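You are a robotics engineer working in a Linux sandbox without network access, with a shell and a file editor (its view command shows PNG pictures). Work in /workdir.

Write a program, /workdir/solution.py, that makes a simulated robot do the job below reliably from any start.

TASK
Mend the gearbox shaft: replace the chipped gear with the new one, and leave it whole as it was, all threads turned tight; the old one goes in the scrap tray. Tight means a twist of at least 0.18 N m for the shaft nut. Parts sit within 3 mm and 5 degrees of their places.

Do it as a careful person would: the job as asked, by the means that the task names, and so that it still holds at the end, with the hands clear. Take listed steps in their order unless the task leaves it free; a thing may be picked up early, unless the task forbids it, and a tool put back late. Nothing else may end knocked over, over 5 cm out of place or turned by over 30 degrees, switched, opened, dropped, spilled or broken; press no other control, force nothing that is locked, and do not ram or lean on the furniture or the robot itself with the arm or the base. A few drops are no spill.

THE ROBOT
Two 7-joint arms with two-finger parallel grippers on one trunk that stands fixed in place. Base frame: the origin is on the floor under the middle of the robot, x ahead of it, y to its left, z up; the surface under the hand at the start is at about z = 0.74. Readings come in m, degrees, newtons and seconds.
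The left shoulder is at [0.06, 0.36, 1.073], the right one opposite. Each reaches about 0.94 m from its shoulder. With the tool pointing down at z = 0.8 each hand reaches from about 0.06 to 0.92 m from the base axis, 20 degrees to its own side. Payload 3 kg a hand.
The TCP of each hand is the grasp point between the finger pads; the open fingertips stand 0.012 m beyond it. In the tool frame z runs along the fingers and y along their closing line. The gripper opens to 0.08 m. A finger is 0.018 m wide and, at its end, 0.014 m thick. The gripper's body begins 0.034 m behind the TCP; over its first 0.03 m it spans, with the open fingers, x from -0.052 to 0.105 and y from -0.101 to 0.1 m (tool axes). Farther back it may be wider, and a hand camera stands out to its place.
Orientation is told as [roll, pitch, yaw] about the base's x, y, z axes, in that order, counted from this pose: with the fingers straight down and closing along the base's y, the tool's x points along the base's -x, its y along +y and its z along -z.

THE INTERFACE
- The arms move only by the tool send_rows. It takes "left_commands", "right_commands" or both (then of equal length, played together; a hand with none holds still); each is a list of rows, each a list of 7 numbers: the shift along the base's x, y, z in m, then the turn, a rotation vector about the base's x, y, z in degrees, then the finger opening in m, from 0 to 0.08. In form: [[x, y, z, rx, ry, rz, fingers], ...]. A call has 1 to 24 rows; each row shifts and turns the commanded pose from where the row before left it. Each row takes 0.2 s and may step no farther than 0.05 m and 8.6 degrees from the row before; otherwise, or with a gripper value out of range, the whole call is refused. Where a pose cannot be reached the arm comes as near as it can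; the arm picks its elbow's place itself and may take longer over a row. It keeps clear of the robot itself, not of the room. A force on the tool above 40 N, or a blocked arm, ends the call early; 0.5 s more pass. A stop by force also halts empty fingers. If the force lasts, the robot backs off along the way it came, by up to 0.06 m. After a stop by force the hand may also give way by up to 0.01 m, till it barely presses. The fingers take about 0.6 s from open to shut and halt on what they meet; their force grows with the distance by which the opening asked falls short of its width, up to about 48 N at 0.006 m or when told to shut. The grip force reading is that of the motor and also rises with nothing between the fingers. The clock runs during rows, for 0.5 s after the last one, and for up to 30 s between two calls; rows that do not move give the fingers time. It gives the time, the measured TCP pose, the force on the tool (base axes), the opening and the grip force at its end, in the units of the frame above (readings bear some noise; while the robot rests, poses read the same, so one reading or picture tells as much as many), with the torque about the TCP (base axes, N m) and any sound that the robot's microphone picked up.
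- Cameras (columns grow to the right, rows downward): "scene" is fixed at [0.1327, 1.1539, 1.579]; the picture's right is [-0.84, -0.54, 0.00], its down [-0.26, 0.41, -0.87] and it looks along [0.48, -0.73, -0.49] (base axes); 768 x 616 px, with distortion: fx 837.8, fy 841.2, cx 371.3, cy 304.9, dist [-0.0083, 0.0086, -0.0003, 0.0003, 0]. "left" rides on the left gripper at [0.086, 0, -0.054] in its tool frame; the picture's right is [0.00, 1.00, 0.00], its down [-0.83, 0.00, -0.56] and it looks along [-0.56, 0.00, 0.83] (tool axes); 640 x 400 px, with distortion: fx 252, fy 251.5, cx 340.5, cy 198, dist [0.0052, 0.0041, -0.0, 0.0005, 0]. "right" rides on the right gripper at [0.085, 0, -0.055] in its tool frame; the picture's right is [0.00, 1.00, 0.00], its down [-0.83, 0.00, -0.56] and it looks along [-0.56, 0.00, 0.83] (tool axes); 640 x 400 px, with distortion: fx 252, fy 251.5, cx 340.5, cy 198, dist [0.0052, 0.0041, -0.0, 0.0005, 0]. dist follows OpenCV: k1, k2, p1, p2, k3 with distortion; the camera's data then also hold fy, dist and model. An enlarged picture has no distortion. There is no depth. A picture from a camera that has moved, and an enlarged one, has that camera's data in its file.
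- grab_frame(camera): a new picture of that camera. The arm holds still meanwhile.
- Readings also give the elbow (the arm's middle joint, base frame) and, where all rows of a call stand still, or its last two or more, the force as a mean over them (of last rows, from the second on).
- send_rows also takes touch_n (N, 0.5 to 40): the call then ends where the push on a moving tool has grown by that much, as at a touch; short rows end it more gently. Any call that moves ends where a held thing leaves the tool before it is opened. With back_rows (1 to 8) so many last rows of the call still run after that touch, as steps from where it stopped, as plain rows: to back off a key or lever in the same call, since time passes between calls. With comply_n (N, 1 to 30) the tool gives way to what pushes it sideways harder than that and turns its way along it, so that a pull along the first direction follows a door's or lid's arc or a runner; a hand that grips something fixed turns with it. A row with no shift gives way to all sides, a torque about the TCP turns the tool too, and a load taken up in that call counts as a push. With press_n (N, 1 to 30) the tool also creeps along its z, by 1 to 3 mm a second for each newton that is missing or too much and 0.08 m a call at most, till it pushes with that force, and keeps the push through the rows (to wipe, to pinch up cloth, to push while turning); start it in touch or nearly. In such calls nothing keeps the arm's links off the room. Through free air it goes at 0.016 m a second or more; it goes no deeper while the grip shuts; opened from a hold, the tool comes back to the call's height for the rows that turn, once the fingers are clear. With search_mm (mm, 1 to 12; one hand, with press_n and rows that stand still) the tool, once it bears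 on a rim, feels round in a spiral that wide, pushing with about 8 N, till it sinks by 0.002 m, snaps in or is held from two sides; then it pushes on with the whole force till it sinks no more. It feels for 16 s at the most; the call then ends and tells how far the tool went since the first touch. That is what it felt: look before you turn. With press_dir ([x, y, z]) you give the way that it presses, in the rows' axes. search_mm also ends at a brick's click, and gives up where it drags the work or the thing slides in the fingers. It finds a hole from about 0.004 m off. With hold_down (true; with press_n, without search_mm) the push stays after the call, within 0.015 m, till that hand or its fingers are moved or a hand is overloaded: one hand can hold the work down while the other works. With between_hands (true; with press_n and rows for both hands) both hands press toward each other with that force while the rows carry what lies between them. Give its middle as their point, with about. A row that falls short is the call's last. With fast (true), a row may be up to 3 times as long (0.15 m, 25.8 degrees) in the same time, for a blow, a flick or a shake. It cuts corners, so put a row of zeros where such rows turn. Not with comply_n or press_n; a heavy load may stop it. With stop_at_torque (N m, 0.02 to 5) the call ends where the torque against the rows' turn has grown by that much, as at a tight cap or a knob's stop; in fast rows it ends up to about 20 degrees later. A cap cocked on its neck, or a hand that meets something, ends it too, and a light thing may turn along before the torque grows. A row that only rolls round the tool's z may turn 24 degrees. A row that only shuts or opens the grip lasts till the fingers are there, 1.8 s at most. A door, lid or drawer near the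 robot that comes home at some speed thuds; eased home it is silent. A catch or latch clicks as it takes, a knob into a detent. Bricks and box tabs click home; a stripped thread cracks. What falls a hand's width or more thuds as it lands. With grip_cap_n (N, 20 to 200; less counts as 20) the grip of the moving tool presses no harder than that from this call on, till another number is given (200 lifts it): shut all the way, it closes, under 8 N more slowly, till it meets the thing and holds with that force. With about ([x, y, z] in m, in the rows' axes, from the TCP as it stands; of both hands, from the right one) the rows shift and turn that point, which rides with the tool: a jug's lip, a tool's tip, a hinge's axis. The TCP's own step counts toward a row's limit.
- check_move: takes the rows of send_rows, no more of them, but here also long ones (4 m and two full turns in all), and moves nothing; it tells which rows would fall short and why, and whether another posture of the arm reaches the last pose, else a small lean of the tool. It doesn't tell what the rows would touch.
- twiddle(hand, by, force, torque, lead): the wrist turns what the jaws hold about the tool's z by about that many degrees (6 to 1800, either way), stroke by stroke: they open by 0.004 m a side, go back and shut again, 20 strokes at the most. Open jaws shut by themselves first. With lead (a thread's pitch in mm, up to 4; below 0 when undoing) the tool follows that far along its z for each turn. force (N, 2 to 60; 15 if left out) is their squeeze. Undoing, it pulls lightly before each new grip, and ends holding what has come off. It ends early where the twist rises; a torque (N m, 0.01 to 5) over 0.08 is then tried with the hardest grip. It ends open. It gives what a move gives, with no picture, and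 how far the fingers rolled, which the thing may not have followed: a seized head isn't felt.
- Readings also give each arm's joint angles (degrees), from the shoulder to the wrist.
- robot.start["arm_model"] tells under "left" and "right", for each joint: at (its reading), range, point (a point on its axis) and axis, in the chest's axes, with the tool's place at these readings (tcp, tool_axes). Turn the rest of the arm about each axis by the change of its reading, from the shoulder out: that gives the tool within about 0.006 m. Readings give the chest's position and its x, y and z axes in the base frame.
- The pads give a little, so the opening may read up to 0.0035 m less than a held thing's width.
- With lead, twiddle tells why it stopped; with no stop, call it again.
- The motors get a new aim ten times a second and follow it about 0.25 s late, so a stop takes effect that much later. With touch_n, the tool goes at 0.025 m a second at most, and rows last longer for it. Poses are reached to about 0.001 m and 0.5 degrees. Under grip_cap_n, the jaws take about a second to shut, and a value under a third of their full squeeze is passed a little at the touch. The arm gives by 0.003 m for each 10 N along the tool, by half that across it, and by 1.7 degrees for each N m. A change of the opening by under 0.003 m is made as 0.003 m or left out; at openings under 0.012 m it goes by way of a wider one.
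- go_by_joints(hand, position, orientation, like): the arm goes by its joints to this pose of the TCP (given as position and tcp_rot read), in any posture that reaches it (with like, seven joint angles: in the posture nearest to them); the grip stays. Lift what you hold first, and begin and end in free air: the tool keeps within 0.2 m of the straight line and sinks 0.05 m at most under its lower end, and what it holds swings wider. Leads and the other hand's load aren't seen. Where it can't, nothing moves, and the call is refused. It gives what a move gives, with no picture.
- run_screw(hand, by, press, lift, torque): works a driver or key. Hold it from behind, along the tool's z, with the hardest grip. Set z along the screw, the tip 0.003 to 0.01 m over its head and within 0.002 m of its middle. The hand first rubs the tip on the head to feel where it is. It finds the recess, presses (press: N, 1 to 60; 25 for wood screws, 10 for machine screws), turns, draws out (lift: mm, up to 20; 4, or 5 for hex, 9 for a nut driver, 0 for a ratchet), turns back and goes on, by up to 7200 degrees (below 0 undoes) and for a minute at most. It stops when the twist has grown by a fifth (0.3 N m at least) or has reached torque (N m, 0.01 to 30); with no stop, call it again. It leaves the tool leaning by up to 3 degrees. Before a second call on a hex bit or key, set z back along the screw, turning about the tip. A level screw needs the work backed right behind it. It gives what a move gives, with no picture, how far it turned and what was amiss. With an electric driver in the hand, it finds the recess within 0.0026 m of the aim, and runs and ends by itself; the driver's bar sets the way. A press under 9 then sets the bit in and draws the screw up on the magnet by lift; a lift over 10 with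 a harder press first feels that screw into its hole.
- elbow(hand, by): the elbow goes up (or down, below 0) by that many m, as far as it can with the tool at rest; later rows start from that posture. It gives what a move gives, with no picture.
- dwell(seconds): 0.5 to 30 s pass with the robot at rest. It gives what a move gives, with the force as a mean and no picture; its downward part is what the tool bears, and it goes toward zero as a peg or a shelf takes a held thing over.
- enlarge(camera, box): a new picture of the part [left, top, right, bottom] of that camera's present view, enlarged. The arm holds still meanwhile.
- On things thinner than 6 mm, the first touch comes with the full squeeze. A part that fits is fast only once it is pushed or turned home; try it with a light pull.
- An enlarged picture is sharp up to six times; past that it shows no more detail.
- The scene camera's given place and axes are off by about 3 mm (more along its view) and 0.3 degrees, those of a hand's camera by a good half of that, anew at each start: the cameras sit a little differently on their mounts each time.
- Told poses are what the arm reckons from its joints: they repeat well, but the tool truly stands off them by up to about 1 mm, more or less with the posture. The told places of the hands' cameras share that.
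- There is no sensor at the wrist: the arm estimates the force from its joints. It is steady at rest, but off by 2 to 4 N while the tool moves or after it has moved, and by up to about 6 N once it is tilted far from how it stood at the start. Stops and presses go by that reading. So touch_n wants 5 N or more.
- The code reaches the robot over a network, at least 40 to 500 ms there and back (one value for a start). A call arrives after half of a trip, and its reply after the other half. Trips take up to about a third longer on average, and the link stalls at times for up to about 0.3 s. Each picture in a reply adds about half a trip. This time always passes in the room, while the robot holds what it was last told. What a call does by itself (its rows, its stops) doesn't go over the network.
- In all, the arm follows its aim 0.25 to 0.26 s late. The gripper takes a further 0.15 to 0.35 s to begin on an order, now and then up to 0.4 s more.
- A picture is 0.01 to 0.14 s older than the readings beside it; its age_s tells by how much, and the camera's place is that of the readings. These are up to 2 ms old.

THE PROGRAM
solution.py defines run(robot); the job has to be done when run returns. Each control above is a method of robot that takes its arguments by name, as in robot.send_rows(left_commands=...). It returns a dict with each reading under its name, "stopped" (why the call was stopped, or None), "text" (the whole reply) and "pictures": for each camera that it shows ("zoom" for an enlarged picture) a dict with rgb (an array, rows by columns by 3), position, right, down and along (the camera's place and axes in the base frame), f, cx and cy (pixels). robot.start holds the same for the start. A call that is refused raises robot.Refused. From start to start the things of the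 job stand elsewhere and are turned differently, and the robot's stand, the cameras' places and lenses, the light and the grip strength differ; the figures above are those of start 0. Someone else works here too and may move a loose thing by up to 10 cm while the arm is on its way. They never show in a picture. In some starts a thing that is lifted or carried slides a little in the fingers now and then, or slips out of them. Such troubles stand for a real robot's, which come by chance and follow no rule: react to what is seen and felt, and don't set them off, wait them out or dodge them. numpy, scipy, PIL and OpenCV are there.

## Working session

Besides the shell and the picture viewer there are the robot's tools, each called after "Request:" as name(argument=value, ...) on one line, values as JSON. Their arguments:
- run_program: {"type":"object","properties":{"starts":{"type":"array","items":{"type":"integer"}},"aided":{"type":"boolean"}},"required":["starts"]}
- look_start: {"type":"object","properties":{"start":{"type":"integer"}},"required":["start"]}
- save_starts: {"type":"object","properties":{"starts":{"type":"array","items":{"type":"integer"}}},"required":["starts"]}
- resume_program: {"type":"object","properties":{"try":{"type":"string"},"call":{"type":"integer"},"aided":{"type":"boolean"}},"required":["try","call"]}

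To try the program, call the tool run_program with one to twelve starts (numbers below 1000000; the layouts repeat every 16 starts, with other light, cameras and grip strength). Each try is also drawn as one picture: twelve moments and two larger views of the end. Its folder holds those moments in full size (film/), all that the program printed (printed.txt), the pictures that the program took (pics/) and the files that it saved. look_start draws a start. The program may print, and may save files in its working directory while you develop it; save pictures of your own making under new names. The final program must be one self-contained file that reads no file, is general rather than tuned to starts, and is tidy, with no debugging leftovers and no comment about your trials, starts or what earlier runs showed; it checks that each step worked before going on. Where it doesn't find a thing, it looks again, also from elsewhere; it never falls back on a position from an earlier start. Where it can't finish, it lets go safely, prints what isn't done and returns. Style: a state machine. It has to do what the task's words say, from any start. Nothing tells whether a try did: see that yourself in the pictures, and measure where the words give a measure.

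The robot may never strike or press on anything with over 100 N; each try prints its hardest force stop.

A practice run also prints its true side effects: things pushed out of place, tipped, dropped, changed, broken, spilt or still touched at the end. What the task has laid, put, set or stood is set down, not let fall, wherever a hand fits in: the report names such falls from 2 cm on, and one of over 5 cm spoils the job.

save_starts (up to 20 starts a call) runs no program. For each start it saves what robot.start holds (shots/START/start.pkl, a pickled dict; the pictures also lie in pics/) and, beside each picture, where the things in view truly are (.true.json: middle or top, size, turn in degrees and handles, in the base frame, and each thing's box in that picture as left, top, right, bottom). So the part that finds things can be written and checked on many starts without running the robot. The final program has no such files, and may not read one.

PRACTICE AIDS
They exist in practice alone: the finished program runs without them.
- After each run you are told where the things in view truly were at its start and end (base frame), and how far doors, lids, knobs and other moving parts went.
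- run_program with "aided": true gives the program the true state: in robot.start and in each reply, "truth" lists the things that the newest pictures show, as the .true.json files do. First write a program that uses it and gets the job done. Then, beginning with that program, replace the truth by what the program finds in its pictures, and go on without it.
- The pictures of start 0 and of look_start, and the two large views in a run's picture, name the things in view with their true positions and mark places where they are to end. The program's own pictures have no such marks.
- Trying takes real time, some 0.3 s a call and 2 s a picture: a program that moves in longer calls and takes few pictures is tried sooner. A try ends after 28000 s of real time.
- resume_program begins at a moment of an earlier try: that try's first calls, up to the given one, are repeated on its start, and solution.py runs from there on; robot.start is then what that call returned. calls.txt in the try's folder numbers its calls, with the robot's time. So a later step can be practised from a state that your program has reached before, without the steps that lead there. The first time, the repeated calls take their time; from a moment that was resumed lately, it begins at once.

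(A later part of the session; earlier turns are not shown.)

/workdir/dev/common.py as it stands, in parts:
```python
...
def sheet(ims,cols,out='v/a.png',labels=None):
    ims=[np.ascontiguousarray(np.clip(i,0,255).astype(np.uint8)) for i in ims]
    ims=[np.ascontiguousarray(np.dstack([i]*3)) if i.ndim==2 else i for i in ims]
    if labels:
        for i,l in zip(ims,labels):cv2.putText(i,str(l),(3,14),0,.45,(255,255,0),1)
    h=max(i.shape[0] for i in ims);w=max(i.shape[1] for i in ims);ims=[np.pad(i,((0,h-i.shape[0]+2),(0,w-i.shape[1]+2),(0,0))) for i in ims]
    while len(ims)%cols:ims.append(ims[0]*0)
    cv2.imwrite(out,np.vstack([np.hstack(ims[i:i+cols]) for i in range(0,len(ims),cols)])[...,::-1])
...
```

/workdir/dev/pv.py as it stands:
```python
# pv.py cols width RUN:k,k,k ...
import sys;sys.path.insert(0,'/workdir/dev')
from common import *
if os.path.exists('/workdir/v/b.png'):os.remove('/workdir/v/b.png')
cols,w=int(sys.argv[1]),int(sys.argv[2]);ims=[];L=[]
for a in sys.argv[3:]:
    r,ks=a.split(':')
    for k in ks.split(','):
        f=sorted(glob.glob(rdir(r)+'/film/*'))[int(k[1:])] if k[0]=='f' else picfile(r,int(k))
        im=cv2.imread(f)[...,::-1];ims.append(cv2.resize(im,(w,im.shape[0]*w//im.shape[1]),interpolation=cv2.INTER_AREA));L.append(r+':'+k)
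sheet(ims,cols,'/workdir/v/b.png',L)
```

```bash
cd /workdir; cat src/40_job.py
```

```text
# ----------------------------------------------------------------------------------- the job

LEAN = 42.0             # the gripper's body passes beside the shaft at this tilt
TILTS = tuple(np.arange(0.0, 49, 3.0))
TIPPING = 52.0, -34.0, -22.0    # tilts at which a part is taken, stood on edge, and laid over
PITCH = 0.0015
BARE_SEAT = 0.069       # height of what stays on the shaft
SAFE_GAP = 0.011        # between the arm and other things
TIGHT_GAP = 0.002       # where there is no more room
SPACING = 0.105         # between parts on the table
PATIENCE = 20           # setbacks
TIGHT = 0.35            # N m, well over the 0.18 asked for, as the reading is rough


@dataclass
class Grip:
    arm: Arm
    azimuth: float
    tilt: float
    offset: np.ndarray      # from the middle of the part's top to the TCP
    merit: float = 0.0


class Job:
    """Each state is a method that does one step, checks it, and returns the name of the next state.

    survey > sight > choose, and from there, always back to choose:
        search                          a part whose place is not known
        unscrew, pull_off, park, scrap  taking the stack apart
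        fetch, drag, lay_flat           getting a part up from the table
        slide_on, press, screw          building the stack up
    A step that fails leads to recover; too many of them to give_up. All ends in finish.
    """

    def __init__(self, robot):
        self.robot = robot
        self.arms = [Arm(robot, "left"), Arm(robot, "right")]
        self.main = None        # the arm that works at the shaft
        self.parts = make_parts()
        self.nut, self.bearing, self.hub, self.small, self.spacer, self.old, self.new = self.parts
        self.ring = make_ring()
        self.part = None        # the one that the present state deals with
        self.held = None        # its Grip, while it is in a hand
        self.planned_drag = None
        self.table = self.tray = self.shaft = self.plate = self.spline_yaw = None
        self.tight = False
        self.setbacks = 0

    def run(self):
        state = "survey"
        while state:
            try:
                state = getattr(self, state)()
            except (Setback, self.robot.Refused) as trouble:
                print(f"{state}: {trouble}")
                self.setbacks += 1
                hopeless = self.setbacks > PATIENCE + 3 or self.main is None
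                state = {"give_up": "finish", "finish": None}.get(state, "give_up" if hopeless else "recover")
        self.report()

    def report(self):
        undone = [f"the {p.name} is not in its place" for p in self.parts
                  if p is not self.old and (p.top is None or not self.seated(p))]
        undone += ["the chipped gear is not seen in the scrap tray"] * (self.old.place != "tray")
        undone += ["the nut has not been tightened"] * (not self.tight)
        print("Not done: " + "; ".join(undone) if undone else "Done")

    # ---- what is where

    def seat(self, part):
        return at_height(self.shaft, TABLE + part.seat)

    def seated(self, part):
        return part.place == "shaft" and part.top[2] - self.seat(part)[2] < 0.0028

    def stack_top(self):
        """The top of what is on the shaft under the present part."""
        tops = [p.top[2] for p in self.parts if p.place == "shaft" and p is not self.part]
        return at_height(self.shaft, max(tops + [TABLE + BARE_SEAT]))

    @property
    def work_azimuth(self):
        return self.main.facing(self.shaft)

    @property
    def work_tilt(self):
        return 0.0 if self.part in (self.nut, self.bearing) else LEAN

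    def posts(self):
        """Everything that stands in the way of the present part, as upright cylinders."""
        x, y, _ = self.shaft
        posts = [(x, y, r, TABLE + h) for r, h in ((0.008, 0.163), (0.012, 0.147), (0.03, 0.069), (0.036, 0.049))]
        a, b, c, d = 0.85 * self.plate + 0.15 * self.plate.mean(0)
        for row in np.linspace(np.linspace(a, b, 7), np.linspace(d, c, 7), 7):
            posts += [(*p[:2], 0.012, p[2]) for p in row]
        posts += [(*p.top[:2], p.width / 2, p.top[2]) for p in self.parts
                  if p is not self.part and p.place in ("shaft", "table", "tray") and not self.part.leans_on(p)]
        for a, b in zip(self.tray, np.roll(self.tray, 1, axis=0)):
            posts += [(*p[:2], 0.004, p[2]) for p in np.linspace(a, b, 12)]
        return posts + self.table.posts()

    def count_ring_apart(self):
        """From now on the synchro ring and the small gear are handled one by one."""
        self.small.pose, self.small.looks["flat"] = "flat", self.small.looks.pop("bare")
        self.parts.insert(self.parts.index(self.small), self.ring)
        self.ring.top = self.small.top

    def use(self, arm):
        for other in self.arms:
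            if other is not arm:
                other.rest()
        return arm

    def overlook(self, point):
        near = self.main and self.main.model.reach(point) < 0.87
        arm = self.use(self.main if near else min(self.arms, key=lambda a: a.model.reach(point)))
        arm.overlook(point)
        return arm

    def tiles(self, first):
        """Places from which the whole table is seen closely, beginning with the given one."""
        rest = grid((0.66, -0.6), (0.9, 0.81), 0.2, TABLE).reshape(-1, 3)
        rest = [p for p in rest if self.table.bare[norm(self.table.points - p) < 0.08].any()]
        return [at_height(first, TABLE)] + sorted(rest, key=lambda p: norm(p - first))

    def locate_tray(self, near):
        for tile in self.tiles(near):
            corners = find_tray(self.overlook(tile).frame(), tile)
            if corners is not None and norm((corners.mean(0) - tile)[:2]) > 0.04:
                corners = find_tray(self.overlook(corners.mean(0)).frame(), tile)
            if corners is not None:
                self.tray = corners
                return self.table.clear(corners)
        raise Setback("the scrap tray is not to be seen")

    def note(self, view, seen):
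        """Record a sighting of the present part."""
        self.part.top = seen.top
        self.part.yaw = hub_yaw(view, seen.top) if self.part is self.hub else seen.yaw

    def look_at_shaft(self):
        """See the height and turn of the present part, one of the upper ones on the shaft."""
        arm, part = self.use(self.main), self.part
        arm.travel(self.shaft - 0.022 * heading(self.work_azimuth), self.work_azimuth, LEAN, 0.08)
        top = at_height(self.shaft, part.top[2])
        view = arm.look(top, 0.05)
        seen = fit_outline(view, part.rims, top, 0.005, (0.0, -0.005, 0.005))
        if seen.support < 0.4:
            raise Setback(f"the {part.name} is not seen on the shaft")
        self.note(view, seen)

    def feel_shaft(self):
        """Sink the fingertips beside the shaft onto the stack; True if the present part is on it."""
        arm, part = self.use(self.main), self.part
        under = self.stack_top()[2]
        arm.travel(self.shaft - 0.004 * heading(self.work_azimuth), self.work_azimuth, LEAN,
                   0.022 if part is self.nut else 0.028)
        rise = arm.feel_down(under + 0.015 - 0.003) - 0.003
        arm.to_height(arm.CRUISE, step=0.015)
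        if rise > 0.005:
            part.place, part.top = "shaft", at_height(self.shaft, under + rise)
        return rise > 0.005

    def judge(self, view, pose, seen):
        """The pose of the present part, given a fit of its rims for that pose; None if it is something else."""
        part, is_narrow = self.part, self.part in (self.nut, self.spacer)
        if seen.support + seen.weakest < 0.6 or seen.weakest < 0.14 or is_narrow and seen.support < 0.48:
            return None
        sight = np.linspace(seen.top, view.onto(seen.top, self.stack_top()[2]), 20)
        if norm((sight - self.shaft)[:, :2]).min() < 0.03 or not self.table.is_open(seen.top):
            return None
        if part in (self.old, self.new) and is_rusty(view, seen.top) != (part is self.old):
            return None
        if part is self.small and wears_ring(view, seen.top):
            pose = "flat"
        elif RING in part.looks[pose]:
            return None
        return pose if seen.support > 0.56 or is_narrow else "leaning"

    def look_on_table(self, arm, near):
        """Look closely for the present part near that place, lying on the table or on something."""
        part, view = self.part, arm.look(near, 0.055)
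        level, doubt, finds = TABLE + part.height, 0.025 * (view.eye[2] - near[2]), []
        for pose, z in itertools.product(part.looks, (level, near[2], near[2] + doubt, near[2] - doubt)):
            seen = fit_outline(view, part.looks[pose], view.onto(near, z), 0.02)
            raised, pose = seen.top[2] - level, self.judge(view, pose, seen)
            if pose and -0.003 - doubt < raised < 0.035:
                if raised < 0.001 + doubt / 2:
                    seen.top = view.onto(seen.top, level + 0.005 * (pose == "leaning"))
                finds.append((seen.support + seen.weakest - 100 * abs(raised) - (pose == "leaning"), pose, seen))
        if finds:
            _, part.pose, seen = max(finds, key=lambda find: find[0])
            self.note(view, seen)
        return bool(finds)

    def gauge_camera(self, arm):
        """Find how far the camera sits off its told place along its view, from the present part's known height."""
        part, view = self.part, arm.look(self.part.top, 0.055)
        seen = fit_outline(view, part.rims, part.top, 0.015, np.linspace(-0.0075, 0.0075, 7))
        if seen.support > 0.6:
            arm.mount_error = arm.axes.T @ (view.onto(seen.top, part.top[2]) - seen.top)

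    def look_round(self, tile):
        """Look for the present part within a hand's length of that place, however it lies."""
        part, arm, near = self.part, self.overlook(tile), tile + (self.part.height + 0.01) * UP
        view = arm.look(near, 0.155)
        tried = [self.stack_top()] + [p.top for p in self.parts if p is not part and p.place != "unknown"]
        for rims in (3 * list(part.looks.values()))[:3]:
            guess = fit_outline(view, rims, near, 0.12, (-0.01, 0.0, 0.01), avoid=tried)
            tried.append(guess.top)
            if guess.support > 0.2 and self.look_on_table(arm, view.onto(guess.top, near[2])):
                return True
        corners = find_stray(view, self.table, tile, part.width, self.posts())
        if corners is None:
            return False
        near = at_height(corners.mean(0), TABLE + part.height)
        arm = self.overlook(near)
        if self.look_on_table(arm, near):
            return True
        corners = find_stray(arm.look(near, 0.08), self.table, near, part.width, self.posts())
        if corners is not None:
            across = min(np.diff(corners, axis=0), key=norm)
            part.pose = "on edge" if norm(across) < (part.width + part.height) / 2 else "leaning"
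            part.top, part.yaw = at_height(corners.mean(0), TABLE + part.stature), bearing_of(across) - 90
        return corners is not None

    def look_in_hand(self):
        """Check that the part is still held, and see how it sits in the fingers now."""
        arm, part = self.held.arm, self.part
        self.check_hold()
        view = arm.look(arm.position - self.held.offset, 0.042)
        seen = fit_outline(view, part.rims, arm.position - self.held.offset, 0.007, (0.0, 0.003, -0.003, -0.006),
                           yaw=arm.azimuth + 90 if part is self.nut else None,
                           hinge=arm.axes[:, 1] * (part in (self.nut, self.bearing)))
        if seen.support > 0.4 and abs((seen.top - arm.position) @ arm.axes[:, 1]) < 0.004:
            self.note(view, seen)
            self.held.offset = arm.position - seen.top

    def holds(self, part):
        """Whether the fingers are shut on something as wide as that part."""
        excess = 0.008 if part is self.nut and part.awry else 0.003     # it may be held by its corners
        return self.held and self.held.arm.squeeze > 5 and -0.004 < self.held.arm.opening - part.width < excess

    def check_hold(self):
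        if not self.holds(self.part):
            raise Setback(f"the {self.part.name} is not in the fingers")

    # ---- planning

    def best_grip(self, top, uses=None, phase=None, opening=None, hook=0, least=SAFE_GAP):
        """The roomiest way to have the fingers at the present part when its top is there, or None.

        uses limits it to pairs of an arm and its tilts. phase is an azimuth to keep to, and its period.
        With hook (1 or -1), that finger's tip is in the bore.
        """
        best, posts = None, self.posts()
        for arm, tilts in uses or [(arm, TILTS) for arm in self.arms]:
            bearing = arm.model.bearing(top)
            swings = np.arange(-20.0, 121, 10)
            if phase is not None:
                swings = np.arange((arm.side * (phase[0] - bearing) + 30) % phase[1] - 30, 290, phase[1])[:3]
            swing, tilt = (a.ravel() for a in np.meshgrid(swings, tilts))
            azimuth = bearing + arm.side * swing
            offset = self.part.grip_offset(azimuth, tilt)
            if hook:
                offset = -0.002 * UP - attitude(azimuth, tilt) @ [-0.004, hook * 0.047, 0.01]
            room = arm.model.room(top + offset, azimuth, tilt, opening or self.part.gape, posts)
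            merit = np.where(room > least, np.minimum(room, 0.025) - 5e-5 * abs(swing - arm.SWING), -1)
            if phase is not None and self.part is self.hub:     # its three keys go back as they were if they can
                merit += 0.03 * ((room > least) & (abs(wrap(azimuth - phase[0], 120)) < 1))
            i = merit.argmax()
            if merit[i] > (best.merit if best else -1):
                best = Grip(arm, azimuth[i], tilt[i], offset[i], merit[i])
        return best

    def room_to_grip(self, tops, arm, swing, tilt):
        """The room that the arm has for that grip on the present part, with its top at each of these places."""
        azimuths, tilts = arm.facing(tops, swing), np.full(len(tops), tilt)
        places = tops + self.part.grip_offset(azimuths, tilts)
        return arm.model.room(places, azimuths, tilts, self.part.gape, self.posts())

    def best_drag(self):
        """A hook on the present part, with a shift that draws it to where it can be gripped; or None."""
        part, posts, foot = self.part, self.posts(), at_height(self.part.top, TABLE)
        rays = circles(0.0, np.linspace(0.01, 0.1, 10))
        ways = rays.reshape(-1, 3)
        clear, ones = Kinematics.gap((foot + ways)[:, None], part.width / 2, posts), np.ones(len(ways))
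        slides = clear > min(-0.002, clear[::rays.shape[1]].max() - 0.004)
        hooks, rooms = [], []
        for arm, tilts, side in itertools.product(self.arms, np.array_split(TILTS, 6), (1, -1)):
            hook = self.best_grip(part.top, [(arm, tilts)], opening=0.08, hook=side, least=TIGHT_GAP)
< truncated lines 292-454 >
...bot.start["pictures"].values()]
        for x in (0.78, 0.66):
            views += [self.overlook(np.array([x, y, TABLE])).frame() for y in (-0.15, 0.5)]
            table = Table(views)
            for plate in table.places_of(table.orange):
                arm, top = self.overlook(plate), plate + self.bearing.seat * UP
                seen = fit_outline(arm.look(top, 0.06), [SEAL], top, 0.035)
                self.plate = find_plate(arm.frame(), seen.top)
                if seen.support > 0.4 and self.plate is not None:
                    self.shaft, self.table = seen.top, Table(views + [arm.lens])
                    self.locate_tray(next(table.places_of(table.red)))
                    self.table.clear(self.plate)
                    self.main = min(self.arms, key=lambda a: a.model.reach(self.shaft))
                    return "sight"
        raise Setback("the shaft is not to be seen")

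    def sight(self):
        """See the bearing from several sides: that gives the shaft's axis and the camera's true place."""
        arm, rows, sightings = self.use(self.main), [], []
        for swing, tilt in ((180, 0.0), (90, 0.0), (0, 0.0), (0, LEAN)):
            arm.travel(self.shaft, self.work_azimuth + swing * arm.side, tilt, 0.08)
            seen = fit_outline(arm.look(self.shaft, 0.04), [SEAL], self.shaft)
            if seen.support > 0.3:
                weight = 2 if tilt else 1
                rows.append(weight * np.c_[np.eye(3), -arm.axes])
                sightings.append(weight * (seen.top - arm.axes @ arm.mount_error))
        if len(rows) < 3:
            raise Setback("the bearing is not clearly seen")
        rows.append([[0, 0, 1, 0, 0, 0]])
        sightings.append([TABLE + self.bearing.seat])
        solution = np.linalg.lstsq(np.vstack(rows), np.concatenate(sightings), rcond=None)[0]
        self.shaft, arm.mount_error = solution[:3], solution[3:]
        for part in self.parts:
            part.top = self.table.loose_thing() if part is self.new else self.seat(part)
        return "choose"

    def choose(self):
        """Decide from where the parts are what comes next."""
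        if self.setbacks > PATIENCE:
            return "give_up"
        if self.small.pose == "bare":
            self.count_ring_apart()
        for self.part in self.parts:
            if self.part.place == "unknown":
                return "search"
            if self.part.awry:
                return "lay_flat" if self.held else "fetch"
        if self.old.place not in ("tray", "lost"):
            self.part = next(p for p in self.parts if p.place in ("hand", "shaft") or p is self.old)
            if self.part.place == "shaft":
                return "unscrew" if self.part is self.nut else "pull_off"
            if self.part.place == "hand":
                return "scrap" if self.part is self.old else "park"
            return "fetch"
        for self.part in reversed(self.parts):
            if self.part.place in ("hand", "table"):
                return "slide_on" if self.held else "fetch"
            if self.part is self.nut and not self.tight:
                return "screw"
            if self.part.place == "shaft" and not self.seated(self.part):
                return {self.bearing: "press", self.nut: "unscrew"}.get(self.part, "pull_off")
        return "finish"

    def search(self):
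        """Find the present part on the shaft, on the table or in the tray."""
        part = self.part
        if norm((part.top - self.shaft)[:2]) < 0.08 and part.top[2] > TABLE + BARE_SEAT and self.feel_shaft():
            return "choose"
        if norm((part.top - self.tray.mean(0))[:2]) < 0.2:
            self.locate_tray(self.tray.mean(0))
        if any(self.look_round(tile) for tile in self.tiles(part.top)):
            inside = cv2.pointPolygonTest(np.float32(self.tray[:, :2]), part.top[:2], True) > 0.02
            part.place = "tray" if part is self.old and inside else "table"
            self.table.clear(circles(part.top, [part.width / 2])[:, 0])
        elif not self.feel_shaft():
            print(f"the {part.name} is not to be found")
            part.place = "lost"
        return "give_up" if part.place == "lost" and part is not self.old else "choose"

    def unscrew(self):
        """Turn the nut stroke by stroke until a light pull lifts it."""
        arm, nut, self.tight = self.main, self.nut, False
        self.look_at_shaft()
        self.grasp_nut(1)
        may_be_loose = nut.top[2] - self.seat(nut)[2] > 0.009
        for count in range(20):
            angle = 0 if may_be_loose and not count else self.stroke(1)
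            if not arm.follow(arm.roll(angle, PITCH * angle / 360, 0.0)[1:]):
                raise Setback("the nut does not turn")
            nut.top = nut.top + PITCH * angle / 360 * UP
            before = arm.position[2]
            arm.to_height(before + 0.004)
            is_off = arm.position[2] - before > 0.003 and arm.to_height(arm.CRUISE - 0.01, step=0.005, touch_n=12)
            self.check_hold()
            if is_off:
                return "choose"
            arm.let_go(0.046)
            self.regrip_nut(1)
        raise Setback("the nut does not come off")

    def pull_off(self):
        """Draw the topmost part up off the shaft."""
        arm, part = self.use(self.main), self.part
        if part is self.hub and self.spline_yaw is None:
            self.look_at_shaft()
            self.spline_yaw = part.yaw
        azimuth, tilt = self.work_azimuth, self.work_tilt
        grip = Grip(arm, azimuth, tilt, part.grip_offset(azimuth, tilt))
        arm.travel(self.shaft + grip.offset, azimuth, tilt, part.width + 0.009 if part is self.bearing else part.gape)
        self.grasp(grip, self.seat(part) if self.seated(part) else part.top)
        if part is self.bearing:    # turning it to and fro eases its press fit
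            for swing in (70, 0):
                arm.move(arm.aim + 0.011 * UP, azimuth + swing * arm.side, touch_n=33)
        for _ in range(3):
            self.check_hold()
            if arm.to_height(arm.CRUISE, step=0.005, touch_n=25):
                self.check_hold()
                return "choose"
        raise Setback(f"the {part.name} sticks on the shaft")

    def park(self):
        self.set_aside()
        return "choose"

    def scrap(self):
        """Set the chipped gear into the tray, or down where it can be taken so that it gets there."""
        top, grip = self.tray_grip([(self.held.arm, [self.held.tilt])])
        if grip:
            self.set_down(top, grip.azimuth, 0.006)
            return "search"
        self.set_aside([self.final_hold()])
        return "choose"

    def fetch(self):
        """Pick the present part up from the table, by way of a handier place if need be."""
        part, (arm, tilt) = self.part, self.final_hold()
        for _ in range(3):
            period = 180 if not part.rims else 60 * (part is self.nut)
            flats = (part.yaw + 90, period) if period else None
            splines = (self.work_azimuth + part.yaw - self.spline_yaw, 60) if part is self.hub else flats
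            direct = not part.awry and self.best_grip(part.top, [(arm, [tilt])], splines)
            grip = direct or self.best_grip(part.top, phase=flats)
            self.planned_drag = (not grip or part.pose == "leaning") and self.best_drag()
            if self.planned_drag:
                return "drag"
            grip = grip or self.best_grip(part.top, phase=flats, least=TIGHT_GAP)
            if not grip:
                raise Setback(f"the {part.name} is out of reach")
            if self.approach(grip):
                break
        if part.pose == "bare":     # its ring has to be found first
            return "choose"
        self.grasp(grip, part.top)
        if not direct and not part.awry:
            self.set_aside([(arm, tilt)])
        return "choose"

    def approach(self, grip):
        """Hover over the present part and look at it. True if it lies as the grip was planned for."""
        arm, part, expected = self.use(grip.arm), self.part, copy.copy(self.part)
        hover = part.top + grip.offset + (0.04 + 0.02 * part.awry) * UP
        if norm(arm.aim - hover) > 0.03 or abs(arm.azimuth - grip.azimuth) > 15:
            arm.travel(hover, grip.azimuth, grip.tilt, 0.08)
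        arm.move(hover, grip.azimuth, grip.tilt, step=0.025)
        if not part.rims:
            return True
        if not arm.mount_error.any():
            self.gauge_camera(arm)
        if not self.look_on_table(arm, expected.top) or part.pose != expected.pose:
            arm.to_height(arm.CRUISE)
            if not self.look_on_table(arm, expected.top):
                raise Setback(f"the {part.name} is not where it was")
        turned = part in (self.nut, self.hub) and abs(wrap(part.yaw - expected.yaw, 60)) > 2
        return norm(part.top - expected.top) < 0.004 and part.pose == expected.pose and not turned

    def drag(self):
        """Set a fingertip into the part's bore, or onto it, and draw it to where the fingers get round it."""
        part, (hook, way) = self.part, self.planned_drag
        self.setbacks += 1
        if not self.approach(hook):
            return "choose"
        arm, place = hook.arm, part.top + hook.offset
        arm.settle(at_height(place, arm.position[2]))
        if arm.feel_down(place[2] - 0.001 - 0.005 * part.awry) > 0.002:
            arm.to_height(arm.position[2] - 0.002)
        arm.move(arm.aim + way, step=0.005, touch_n=12)
        arm.move(arm.aim - 0.05 * way)
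        arm.to_height(arm.CRUISE)
        part.top = part.top + way / 2
        return "search"

    def lay_flat(self):
        """Set the held part down in the open and tip it, a quarter turn at a time, onto its proper side."""
        arm, part = self.held.arm, self.part
        self.set_aside([(arm, tilt) for tilt in TIPPING], 90)
        for tilt in {"upside down": TIPPING[1:], "on edge": TIPPING[2:]}.get(part.pose, ()):
            self.grasp(Grip(arm, arm.azimuth, TIPPING[0], part.grip_offset(arm.azimuth, TIPPING[0])), part.top)
            arm.to_height(TABLE + 0.045, step=0.01)
            arm.move(at_height(part.top, arm.aim[2]), tilt=tilt)
            arm.feel_down(TABLE + (part.width / 2 - 0.003 if tilt == TIPPING[1] else 0.016))
            arm.let_go(part.gape)
            part.place, part.pose, part.top = "table", "on edge", at_height(part.top, TABLE + part.width)
            self.held = None
            arm.to_height(TABLE + 0.1, step=0.015)
        self.setbacks += 1
        return "search"

    def slide_on(self):
        """Lower the held part over the shaft as far as it slides."""
        arm, part = self.main, self.part
        azimuth = self.work_azimuth
        self.carry(at_height(self.shaft, arm.CRUISE - self.held.offset[2]), azimuth)
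        if part is self.nut:
            self.held.offset = turn(UP, self.stroke(1)) @ self.held.offset
            arm.follow(arm.roll(self.stroke(1), 0.0, 0.0))
        stand = {self.bearing: 0.0115, self.nut: 0.0105}.get(part, 0.0)     # left to be pressed or turned
        for _ in range(3):
            arm.to_height(TABLE + 0.169 + part.height + self.held.offset[2], step=0.005)
            self.look_in_hand()
            twist = wrap(self.spline_yaw - part.yaw, 60) if part is self.hub else 0.0
            self.held.offset = turn(UP, twist) @ self.held.offset
            goal = self.seat(part) + self.held.offset + stand * UP
            arm.move(arm.aim + at_height(goal - arm.position, 0), arm.azimuth + twist)
            is_down = self.sink_on(goal[2], 0.003 if stand else 0.0045)
            if is_down and (part is not self.nut or arm.is_held_back(0.004 * arm.axes[:, 1])):
                break
        else:
            raise Setback(f"the {part.name} does not go onto the shaft")
        part.top = arm.position - self.held.offset if stand else self.seat(part)
        if part is self.nut:
            return "screw"
        arm.let_go(part.gape)
        part.place, self.held = "shaft", None
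        arm.to_height(arm.CRUISE, step=0.015)
        return "choose"

    def press(self):
        """Push the bearing home with the fingertips, one on each side of the thread."""
        arm = self.main
        arm.travel(self.shaft, self.work_azimuth, 0.0, 0.022)
        arm.to_height(self.seat(self.bearing)[2] + 0.012 - 0.019, step=0.003, touch_n=33)
        arm.to_height(arm.CRUISE, step=0.015)
        self.bearing.top = self.seat(self.bearing) + 0.003 * UP
        self.look_at_shaft()
        if not self.seated(self.bearing):
            raise Setback("the bearing is not home")
        return "choose"

    def screw(self):
        """Run the nut down and turn it tight."""
        arm, nut = self.main, self.nut
        if nut.place == "shaft":
            self.look_at_shaft()
            self.grasp_nut(-1)
        arm.to_height(arm.position[2] - 0.0015)
        for _ in range(22):
            angle, idle = self.stroke(-1), arm.twist
            ran = arm.follow(arm.roll(angle, PITCH * angle / 360, 0.0)[1:], stop_at_torque=TIGHT)
            self.check_hold()
            for _ in range(0 if ran else 6):
                if arm.twist - idle < TIGHT + 0.15:
                    arm.move(azimuth=arm.azimuth - 0.8)
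            nut.top, loaded = nut.top + PITCH * angle / 360 * ran * UP, arm.twist
            arm.let_go(0.046)
            if not ran and loaded - arm.twist > TIGHT:
                break
            self.regrip_nut(-1)
        else:
            raise Setback("the nut does not come tight")
        nut.place, self.held, self.tight = "shaft", None, True
        arm.to_height(arm.CRUISE, step=0.015)
        self.look_at_shaft()
        if not self.seated(nut):
            raise Setback("the nut is tight but not down")
        return "choose"

    def recover(self):
        """Free the hand, so that the present part can be looked for and taken anew."""
        part = self.part
        if part is None:
            return "sight"
        if self.held:
            arm = self.held.arm
            arm.move()      # the fingers come to rest
            part.place, part.top = "unknown", arm.position
            if "bare" in part.looks and self.holds(self.ring) and not self.holds(part):
                self.count_ring_apart()
                part = self.part = self.ring
                self.held.offset = part.grip_offset(arm.azimuth, arm.tilt)
            if self.holds(part) and arm.to_height(arm.CRUISE, step=0.005, touch_n=12):
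                self.set_aside()
                if part is self.old:
                    self.locate_tray(self.tray.mean(0))
                return "choose"
        self.free_hands()
        part.place, part.pose = "unknown", "flat"
        return "choose"

    def give_up(self):
        if self.part:
            self.free_hands()
        return "finish"

    def finish(self):
        for arm in self.arms:
            arm.rest()


def run(robot):
    Job(robot).run()
```

```bash
cd /workdir; python dev/pv.py 3 420 51.75012:28,423,473; cp v/b.png v/a1.png; python dev/pv.py 4 330 51.75011:185,192,198,200,203,206,209,211,215,217,220,223
```

```text
Traceback (most recent call last):
  File "/workdir/dev/pv.py", line 9, in <module>
    f=sorted(glob.glob(rdir(r)+'/film/*'))[int(k[1:])] if k[0]=='f' else picfile(r,int(k))
                                                                         ~~~~~~~^^^^^^^^^^
  File "/workdir/dev/common.py", line 23, in picfile
    return fs[k-1]
           ~~^^^^^
IndexError: list index out of range
cp: cannot stat 'v/b.png': No such file or directory
Traceback (most recent call last):
  File "/workdir/dev/pv.py", line 9, in <module>
    f=sorted(glob.glob(rdir(r)+'/film/*'))[int(k[1:])] if k[0]=='f' else picfile(r,int(k))
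                                                                         ~~~~~~~^^^^^^^^^^
  File "/workdir/dev/common.py", line 23, in picfile
    return fs[k-1]
           ~~^^^^^
IndexError: list index out of range
```

View /workdir/v/a1.png

```text
The path /workdir/v/a1.png does not exist. Please provide a valid path.
```

View /workdir/v/b.png

```text
The path /workdir/v/b.png does not exist. Please provide a valid path.
```

```bash
cd /workdir; cat dev/common.py; cat > dev/pn.py <<'E'
# pn.py cols width out DIR name name ...
import sys;sys.path.insert(0,'/workdir/dev')
from common import *
cols,w,out,d=int(sys.argv[1]),int(sys.argv[2]),sys.argv[3],sys.argv[4];ims=[];L=[]
for k in sys.argv[5:]:
    f=sorted(glob.glob(f'/workdir/runs/{d}/pics/{k}*.png'))[0]
    im=cv2.imread(f)[...,::-1];ims.append(cv2.resize(im,(w,im.shape[0]*w//im.shape[1]),interpolation=cv2.INTER_AREA));L.append(k)
sheet(ims,cols,'/workdir/v/'+out,L)
E
python dev/pn.py 4 400 a1.png 051_start75012 011 028 036 039 407 414 423 473;  python dev/pn.py 4 380 b.png 051_start75011 185 192 198 200 203 206 209 211 215 217 220 223
```

```text
import glob,json,pickle,os,sys,re
def load(upto=99):
    g={}
    exec(compile(''.join(open(f).read() for f in sorted(glob.glob('/workdir/src/*.py')) if int(os.path.basename(f)[:2])<=upto),'sol','exec'),sys.modules['__main__'].__dict__)
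import numpy as np,cv2
np.set_printoptions(precision=4,suppress=True,linewidth=200)
def pic(f):
    f=f.replace('.png','')
    d=json.load(open(f+'.json'));d['rgb']=cv2.imread(f+'.png')[...,::-1];return d
def start(n): return pickle.load(open(f'/workdir/shots/{n}/start.pkl','rb'))
def sheet(ims,cols,out='v/a.png',labels=None):
    ims=[np.ascontiguousarray(np.clip(i,0,255).astype(np.uint8)) for i in ims]
    ims=[np.ascontiguousarray(np.dstack([i]*3)) if i.ndim==2 else i for i in ims]
    if labels:
        for i,l in zip(ims,labels):cv2.putText(i,str(l),(3,14),0,.45,(255,255,0),1)
    h=max(i.shape[0] for i in ims);w=max(i.shape[1] for i in ims);ims=[np.pad(i,((0,h-i.shape[0]+2),(0,w-i.shape[1]+2),(0,0))) for i in ims]
    while len(ims)%cols:ims.append(ims[0]*0)
    cv2.imwrite(out,np.vstack([np.hstack(ims[i:i+cols]) for i in range(0,len(ims),cols)])[...,::-1])
def rdir(r):
    a,_,b=str(r).partition('.');return sorted(glob.glob(f'/workdir/runs/{int(a):03d}_start{b or "*"}'))[0]
def picfile(r,k):
    fs=sorted((f for f in glob.glob(rdir(r)+'/pics/*.png') if not os.path.basename(f).startswith('000')),key=lambda f:int(os.path.basename(f).split('_')[0]))
    return fs[k-1]
def mount(r):
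    m=re.search(r'mount \[(.*?)\]',open(rdir(r)+'/log.txt').read());return np.array(m.group(1).split(),float)/1000
CAM=np.array([[0,1,0],[-.8267,0,-.5626],[-.5626,0,.8267]])
def RV(r,k,m=None):
    v=sys.modules['__main__'].View(pic(picfile(r,k)));v.eye=v.eye+v.axes@CAM@(mount(m or r));return v
def job_at(r,call):
    import io,zlib,base64
    G=sys.modules['__main__'].__dict__
    class U(pickle.Unpickler):
        def persistent_load(s,k):return None if k=='robot' else G[k]
    l=[l for l in open(rdir(r)+'/states.txt') if l.startswith(f'{call} ')][0]
    j=G['Job'].__new__(G['Job']);j.__dict__.update(U(io.BytesIO(zlib.decompress(base64.b64decode(l.split()[3])))).load());return j
```

View /workdir/v/a1.png

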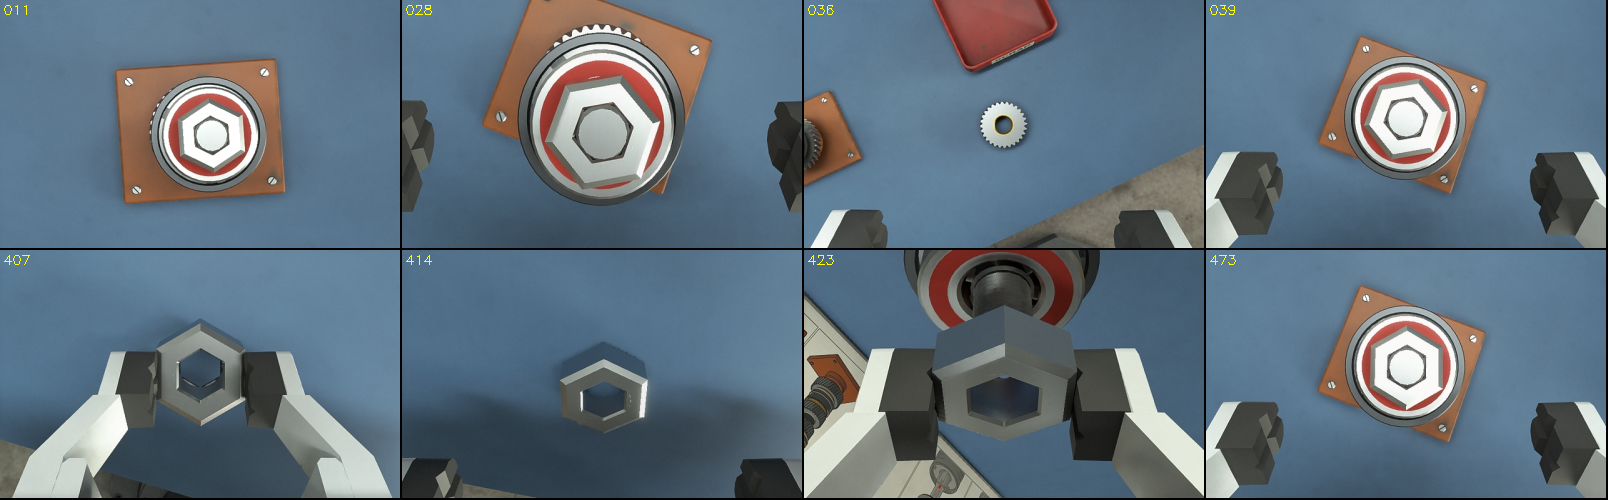

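View /workdir/v/b.png

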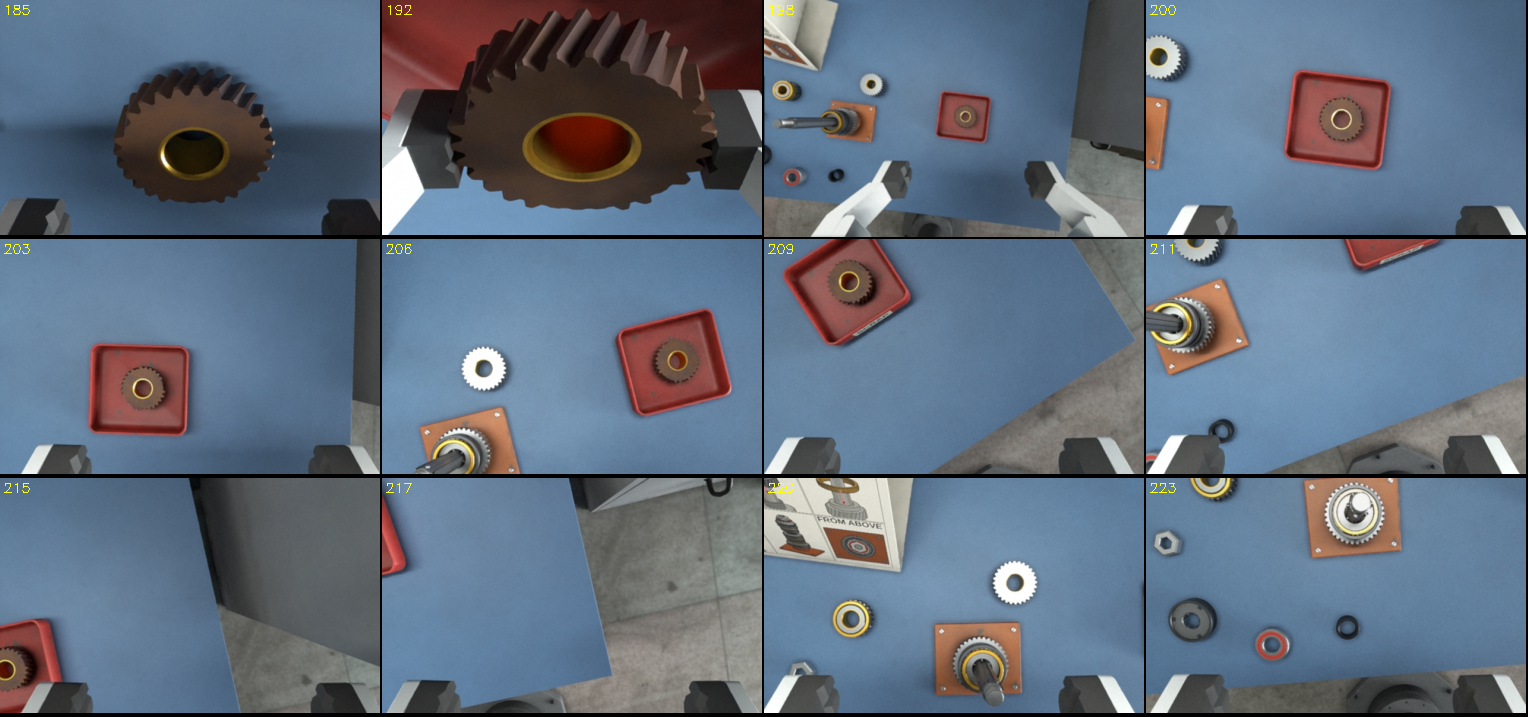

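```bash
cd /workdir; cat src/15_parts.py src/20_view.py src/22_fit.py
```

```text
# ------------------------------------------------------------------------------------- parts

RED, BRASS, BLUE, LIGHT, ANY = range(5)


@dataclass(frozen=True)
class Rim:
    """An edge that a part shows from above: outward across it a tone rises (1), falls (-1) or may do either."""
    radius: float
    tone: int
    sign: int
    below: float = 0.0      # under the part's top
    wall: float = 0.0       # depth of a wall of like tone under it: outer above 0, inner below 0
    hexagon: bool = False
    teeth: int = 0
    spread: int = 0         # light and blur shift it outward (1) or inward (-1), by an unknown amount


@dataclass(eq=False)
class Part:
    name: str
    width: float            # between the jaws
    height: float
    seat: float             # of its top over the table when it is on the shaft
    tips: float             # of the fingertips over its foot when it is gripped
    looks: dict             # its rims in each of its level poses
    place: str = "shaft"    # or "hand", "table", "tray", "unknown", "lost"
    pose: str = "flat"      # or another of its looks, "leaning", "on edge"
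    top: np.ndarray = None
    yaw: float = 0.0

    @property
    def rims(self):
        return self.looks.get(self.pose)

    @property
    def awry(self):
        return self.pose in ("leaning", "on edge", "upside down") and self.place != "tray"

    @property
    def stature(self):
        """The height of its top over the table in its present pose."""
        return {"on edge": self.width, "leaning": self.height + 0.005}.get(self.pose, self.height)

    @property
    def gape(self):
        return self.width + 0.02

    def leans_on(self, other):
        return self.pose == "leaning" and norm((self.top - other.top)[:2]) < (self.width + other.width) / 3

    def grip_offset(self, azimuth, tilt):
        """From the middle of the part's top to the TCP."""
        depth = {"flat": self.height - self.tips, "on edge": self.width / 2 + 0.009}.get(self.pose, self.height - 0.002)
        lean = np.radians(tilt)
        rise = 0.012 * np.cos(lean) + 0.009 * np.sin(lean) - depth
        return np.multiply.outer(rise, UP) - 0.006 * np.sin(lean)[..., None] * heading(azimuth)


BUSH = Rim(0.0131, BRASS, -1, spread=1)
SEAL = Rim(0.02025, RED, -1)    # all that shows of the bearing under the nut
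RING = Rim(0.02465, BRASS, -1, 0.0005, 0.007)


def gear_rims(radius, teeth):
    """A gear's rims with its face up and with its cone up."""
    return [(BUSH, Rim(radius, ANY, 0, below, teeth=teeth)) for below in (0.0, 0.009)]


def make_parts():
    """The parts in the order in which they come off, and the new gear. The synchro ring rides on the small gear."""
    nut = (Rim(0.0132, ANY, 0, hexagon=True), Rim(0.015, ANY, 0, 0.0012, hexagon=True),
           Rim(0.00805, ANY, 0, hexagon=True))
    seal = Rim(SEAL.radius, RED, -1, spread=1), Rim(0.0152, RED, 1, spread=-1)
    hub = Rim(0.0257, LIGHT, -1, 0.001, -0.002), Rim(0.0126, LIGHT, 1, 0.003)
    spacer = Rim(0.016, LIGHT, 1, 0.0005, 0.013), Rim(0.0116, LIGHT, -1, 0.001, -0.012)
    (face, cone), (small_face, small_cone) = gear_rims(0.02972, 28), gear_rims(0.0262, 24)
    return [
        Part("shaft nut", 0.030, 0.013, 0.161, 0.0027, {"flat": nut}),
        Part("ball bearing", 0.047, 0.015, 0.147, 0.0045, {"flat": seal}),
        Part("synchro hub", 0.059, 0.018, 0.135, 0.003, {"flat": hub}),
        Part("small gear", 0.053, 0.0222, 0.120, 0.002,
             {"flat": (BUSH, RING), "bare": small_cone, "upside down": small_face}),
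        Part("spacer", 0.032, 0.014, 0.098, 0.002, {"flat": spacer}),
        Part("chipped gear", 0.060, 0.0223, 0.0837, 0.0066, {"flat": face, "cone up": cone}),
        Part("new gear", 0.060, 0.0223, 0.0837, 0.0066, {"flat": face, "upside down": cone}, "unknown"),
    ]


def make_ring():
    """The synchro ring as a part of its own, for when it has come off its gear."""
    rims = Rim(0.0244, BRASS, -1, 0.0005, 0.007), Rim(0.0203, BRASS, 1, 0.0005, -0.007)
    return Part("synchro ring", 0.0485, 0.0075, 0.120, 0.0012, {"flat": rims}, "unknown")


# ------------------------------------------------------------------------------------ seeing

class View:
    """A picture with its camera. The colour cast is taken out, by the table's blue unless a gain is given."""

    def __init__(self, picture, shift=0.0, gain=None):
        self.rgb = picture["rgb"].astype(np.float32)
        self.size = np.array(self.rgb.shape[1::-1])
        self.eye = np.array(picture["position"]) + shift
        self.axes = np.array([picture["right"], picture["down"], picture["along"]]).T
        self.focus = np.array([picture["f"], picture.get("fy", picture["f"])])
        self.middle = np.array([picture["cx"], picture["cy"]])
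        self.bend = picture.get("dist", (0.0, 0.0))[:2]
        self.gain = self.balance() if gain is None else gain
        self.rgb *= self.gain

    def balance(self):
        rgb, seen = self.sample(grid(*WORKSPACE, 0.005, TABLE))
        rgb = rgb[seen] if seen.sum() > 100 else self.rgb.reshape(-1, 3)
        blue = tones(rgb)[:, BLUE]
        return np.float32(TABLE_COLOUR) / (1 + np.median(rgb[blue > np.percentile(blue, 90) - 0.04], axis=0))

    def project(self, points):
        local = (points - self.eye) @ self.axes
        flat = local[..., :2] / np.maximum(local[..., 2:], 1e-3)
        r2 = np.minimum((flat ** 2).sum(-1, keepdims=True), 4.0)
        return self.middle + self.focus * flat * (1 + self.bend[0] * r2 + self.bend[1] * r2 ** 2)

    def onto(self, point, z):
        """Where the line of sight through the point has that height."""
        return self.eye + (point - self.eye) * (z - self.eye[2]) / (point[..., 2:] - self.eye[2])

    def sample(self, points):
        """Colours at a grid of points, and which of the points are in the picture."""
        pixels = self.project(points).astype(np.float32)
        seen = ((pixels >= 1) & (pixels <= self.size - 2)).all(-1)
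        return cv2.remap(self.rgb, pixels, None, cv2.INTER_LINEAR, borderMode=cv2.BORDER_REPLICATE), seen

    def plan(self, points):
        """Tones at a grid of points, zero outside the picture."""
        rgb, seen = self.sample(points)
        return tones(rgb) * seen[..., None]


def circles(centre, radii, step=10.0):
    """Points of level circles; the angle runs along the first index, the radius along the second."""
    return centre + heading(np.arange(0, 360, step))[:, None] * np.array(radii)[:, None]


def grid(low, high, step, z):
    """Points of a level plane; x runs along the first index, y along the second."""
    x, y = np.meshgrid(np.arange(low[0], high[0], step), np.arange(low[1], high[1], step), indexing="ij")
    return np.stack([x, y, np.full_like(x, z)], -1)


def tones(rgb):
    """How red, brassy, blue and light each pixel is."""
    r, g, b = np.moveaxis((rgb + 3) / (rgb.sum(-1, keepdims=True) + 9), -1, 0)
    return np.stack([r - g, g - b, b - r, 0.25 * np.log(rgb.mean(-1) + 10)], -1)


@dataclass
class Sighting:
    """Where the middle of a part's top was seen, its turn, and the share of its rims that showed."""
    top: np.ndarray
    yaw: float = 0.0
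    lean: float = 0.0       # about the line between the fingers that hold it
    support: float = 0.0
    weakest: float = 0.0    # the same share for the rim that showed least


def outline(rims, top, yaw, lean, eye):
    """Points round each rim as seen from the eye, and their outward normals; lean is a rotation matrix."""
    points, normals = [], []
    for rim in rims:
        angles = np.arange(56) * 180 / (rim.teeth or 28)
        skew = wrap(angles, 60) * rim.hexagon
        radius = rim.radius / np.cos(np.radians(skew)) - 0.00277 * bool(rim.teeth) * (np.arange(56) % 2)
        normal = heading(yaw + angles - skew)
        point = heading(yaw + angles) * radius[:, None] - rim.below * UP
        wall_shows = rim.wall * ((eye - top - point) * normal).sum(-1) > 0
        points.append(point - abs(rim.wall) * wall_shows[:, None] * UP)
        normals.append(normal)
    return top + np.array(points) @ lean.T, np.array(normals)


def match_outline(view, rims, top, span, yaws, hinge, avoid):
    """The best place for the rims within a span of the given top, at its height."""
    step = 0.0005
    inner, outer = int(span / step), int(0.05 / step)
    half = (inner + outer) * step
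    plane = grid(top - half, top + half + step / 2, step, top[2])
    centres = plane[outer:-outer, outer:-outer]
    rgb, seen = view.sample(plane)
    plan = cv2.GaussianBlur(tones(rgb), (0, 0), 1.2)
    slope = np.stack(np.gradient(plan, axis=(0, 1)), -1) * seen[..., None, None]
    slope = np.concatenate([slope, np.take_along_axis(slope, norm(slope).argmax(2)[..., None, None], 2)], 2)
    slope = np.moveaxis(slope / (norm(slope)[..., None] + 0.008), 2, 0).copy()
    best = Sighting(top, support=-1.0)
    for yaw, lean in itertools.product(yaws, (0.0, -4.0, 4.0, -8.0, 8.0) if np.any(hinge) else (0.0,)):
        points, normals = outline(rims, top, yaw, turn(hinge, lean), view.eye)
        cells = np.clip(np.rint((view.onto(points, top[2]) - top)[..., :2] / step).astype(int) + outer, 0, 2 * outer)
        score = np.zeros((2 * inner + 1, 2 * inner + 1))
        for rim, rim_cells, rim_normals in zip(rims, cells[:, ::2], normals[:, ::2]):
            for (i, j), normal in zip(rim_cells, rim_normals):
                rise = slope[rim.tone, i:i + 2 * inner + 1, j:j + 2 * inner + 1] @ np.float32(normal[:2])
                score += rise * rim.sign if rim.sign else abs(rise)
        for place in avoid:
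            score[norm(centres - view.onto(place, top[2])) < 0.02] = 0
        if score.max() > best.support:
            best = Sighting(centres.reshape(-1, 3)[score.argmax()], yaw, lean, score.max())
    return best


def edge_marks(view, rims, points, normals, reach):
    """The sharpest fitting edge within reach of each point, and whether it is a distinct one."""
    offsets = np.arange(-reach - 0.0004, reach + 0.00041, 0.00005)
    marks, distinct = [], []
    for rim, point, normal in zip(rims, points, normals):
        rgb, seen = view.sample(point[:, None] + offsets[:, None] * normal[:, None])
        rise = ndimage.gaussian_filter1d(tones(rgb), 3, axis=1, order=1)[:, 8:-8]
        rise = np.dstack([rise, abs(rise).max(2)])[..., rim.tone]
        rise = rise * rim.sign if rim.sign else abs(rise)
        marks.append(point + offsets[8 + rise.argmax(1), None] * normal)
        distinct.append((rise.max(1) > 0.003) & seen.all(1))
    return np.array(marks), np.array(distinct)


def refine_outline(view, rims, found, hinge):
    """Fit the rims closely to the edges in the picture."""
    def placed(state):
        yaw = state[3] if rims[-1].hexagon else found.yaw
        points, normals = outline(rims, state[:3], yaw, turn(hinge, state[4]), view.eye)
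        return points + normals * state[5] * spread, normals

    def misses(state, marks, distinct, before):
        points, normals = placed(state)
        gaps = ((view.onto(marks, points[..., 2:]) - points) * normals).sum(-1)
        return np.r_[1000 * (gaps * distinct).ravel(), 0.03 * (state - before) / scales]

    spread, scales = np.array([[[rim.spread]] for rim in rims]), np.array([0.001, 0.001, 0.001, 1, 1, 0.0002])
    state = np.r_[found.top, found.yaw, found.lean, 0.0]
    for reach in (0.0012, 0.0008, 0.0006):
        marks, distinct = edge_marks(view, rims, *placed(state), reach)
        result = optimize.least_squares(misses, state, args=(marks, distinct, state), loss="cauchy",
                                        f_scale=250 * reach, x_scale=scales, max_nfev=30)
        state = result.x
    shown = (distinct & (abs(result.fun[:distinct.size]).reshape(distinct.shape) < 0.3)).mean(1)
    return Sighting(state[:3], state[3], state[4], shown.mean(), shown.min())


def fit_outline(view, rims, top, span=0.01, heights=(0.0,), yaw=None, hinge=(0, 0, 0), avoid=()):
    """Find a part near the given top, at about one of the heights from it. It is level, or leans about the hinge."""
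    repeats = 6 if rims[-1].hexagon else rims[-1].teeth
    yaws = np.arange(8) * 45 / repeats if repeats else [0.0]
    matches = [match_outline(view, rims, top + height * UP, span, yaws if yaw is None else [yaw], hinge, avoid)
               for height in heights]
    return max((refine_outline(view, rims, found, hinge) for found in matches), key=lambda seen: seen.support)
```

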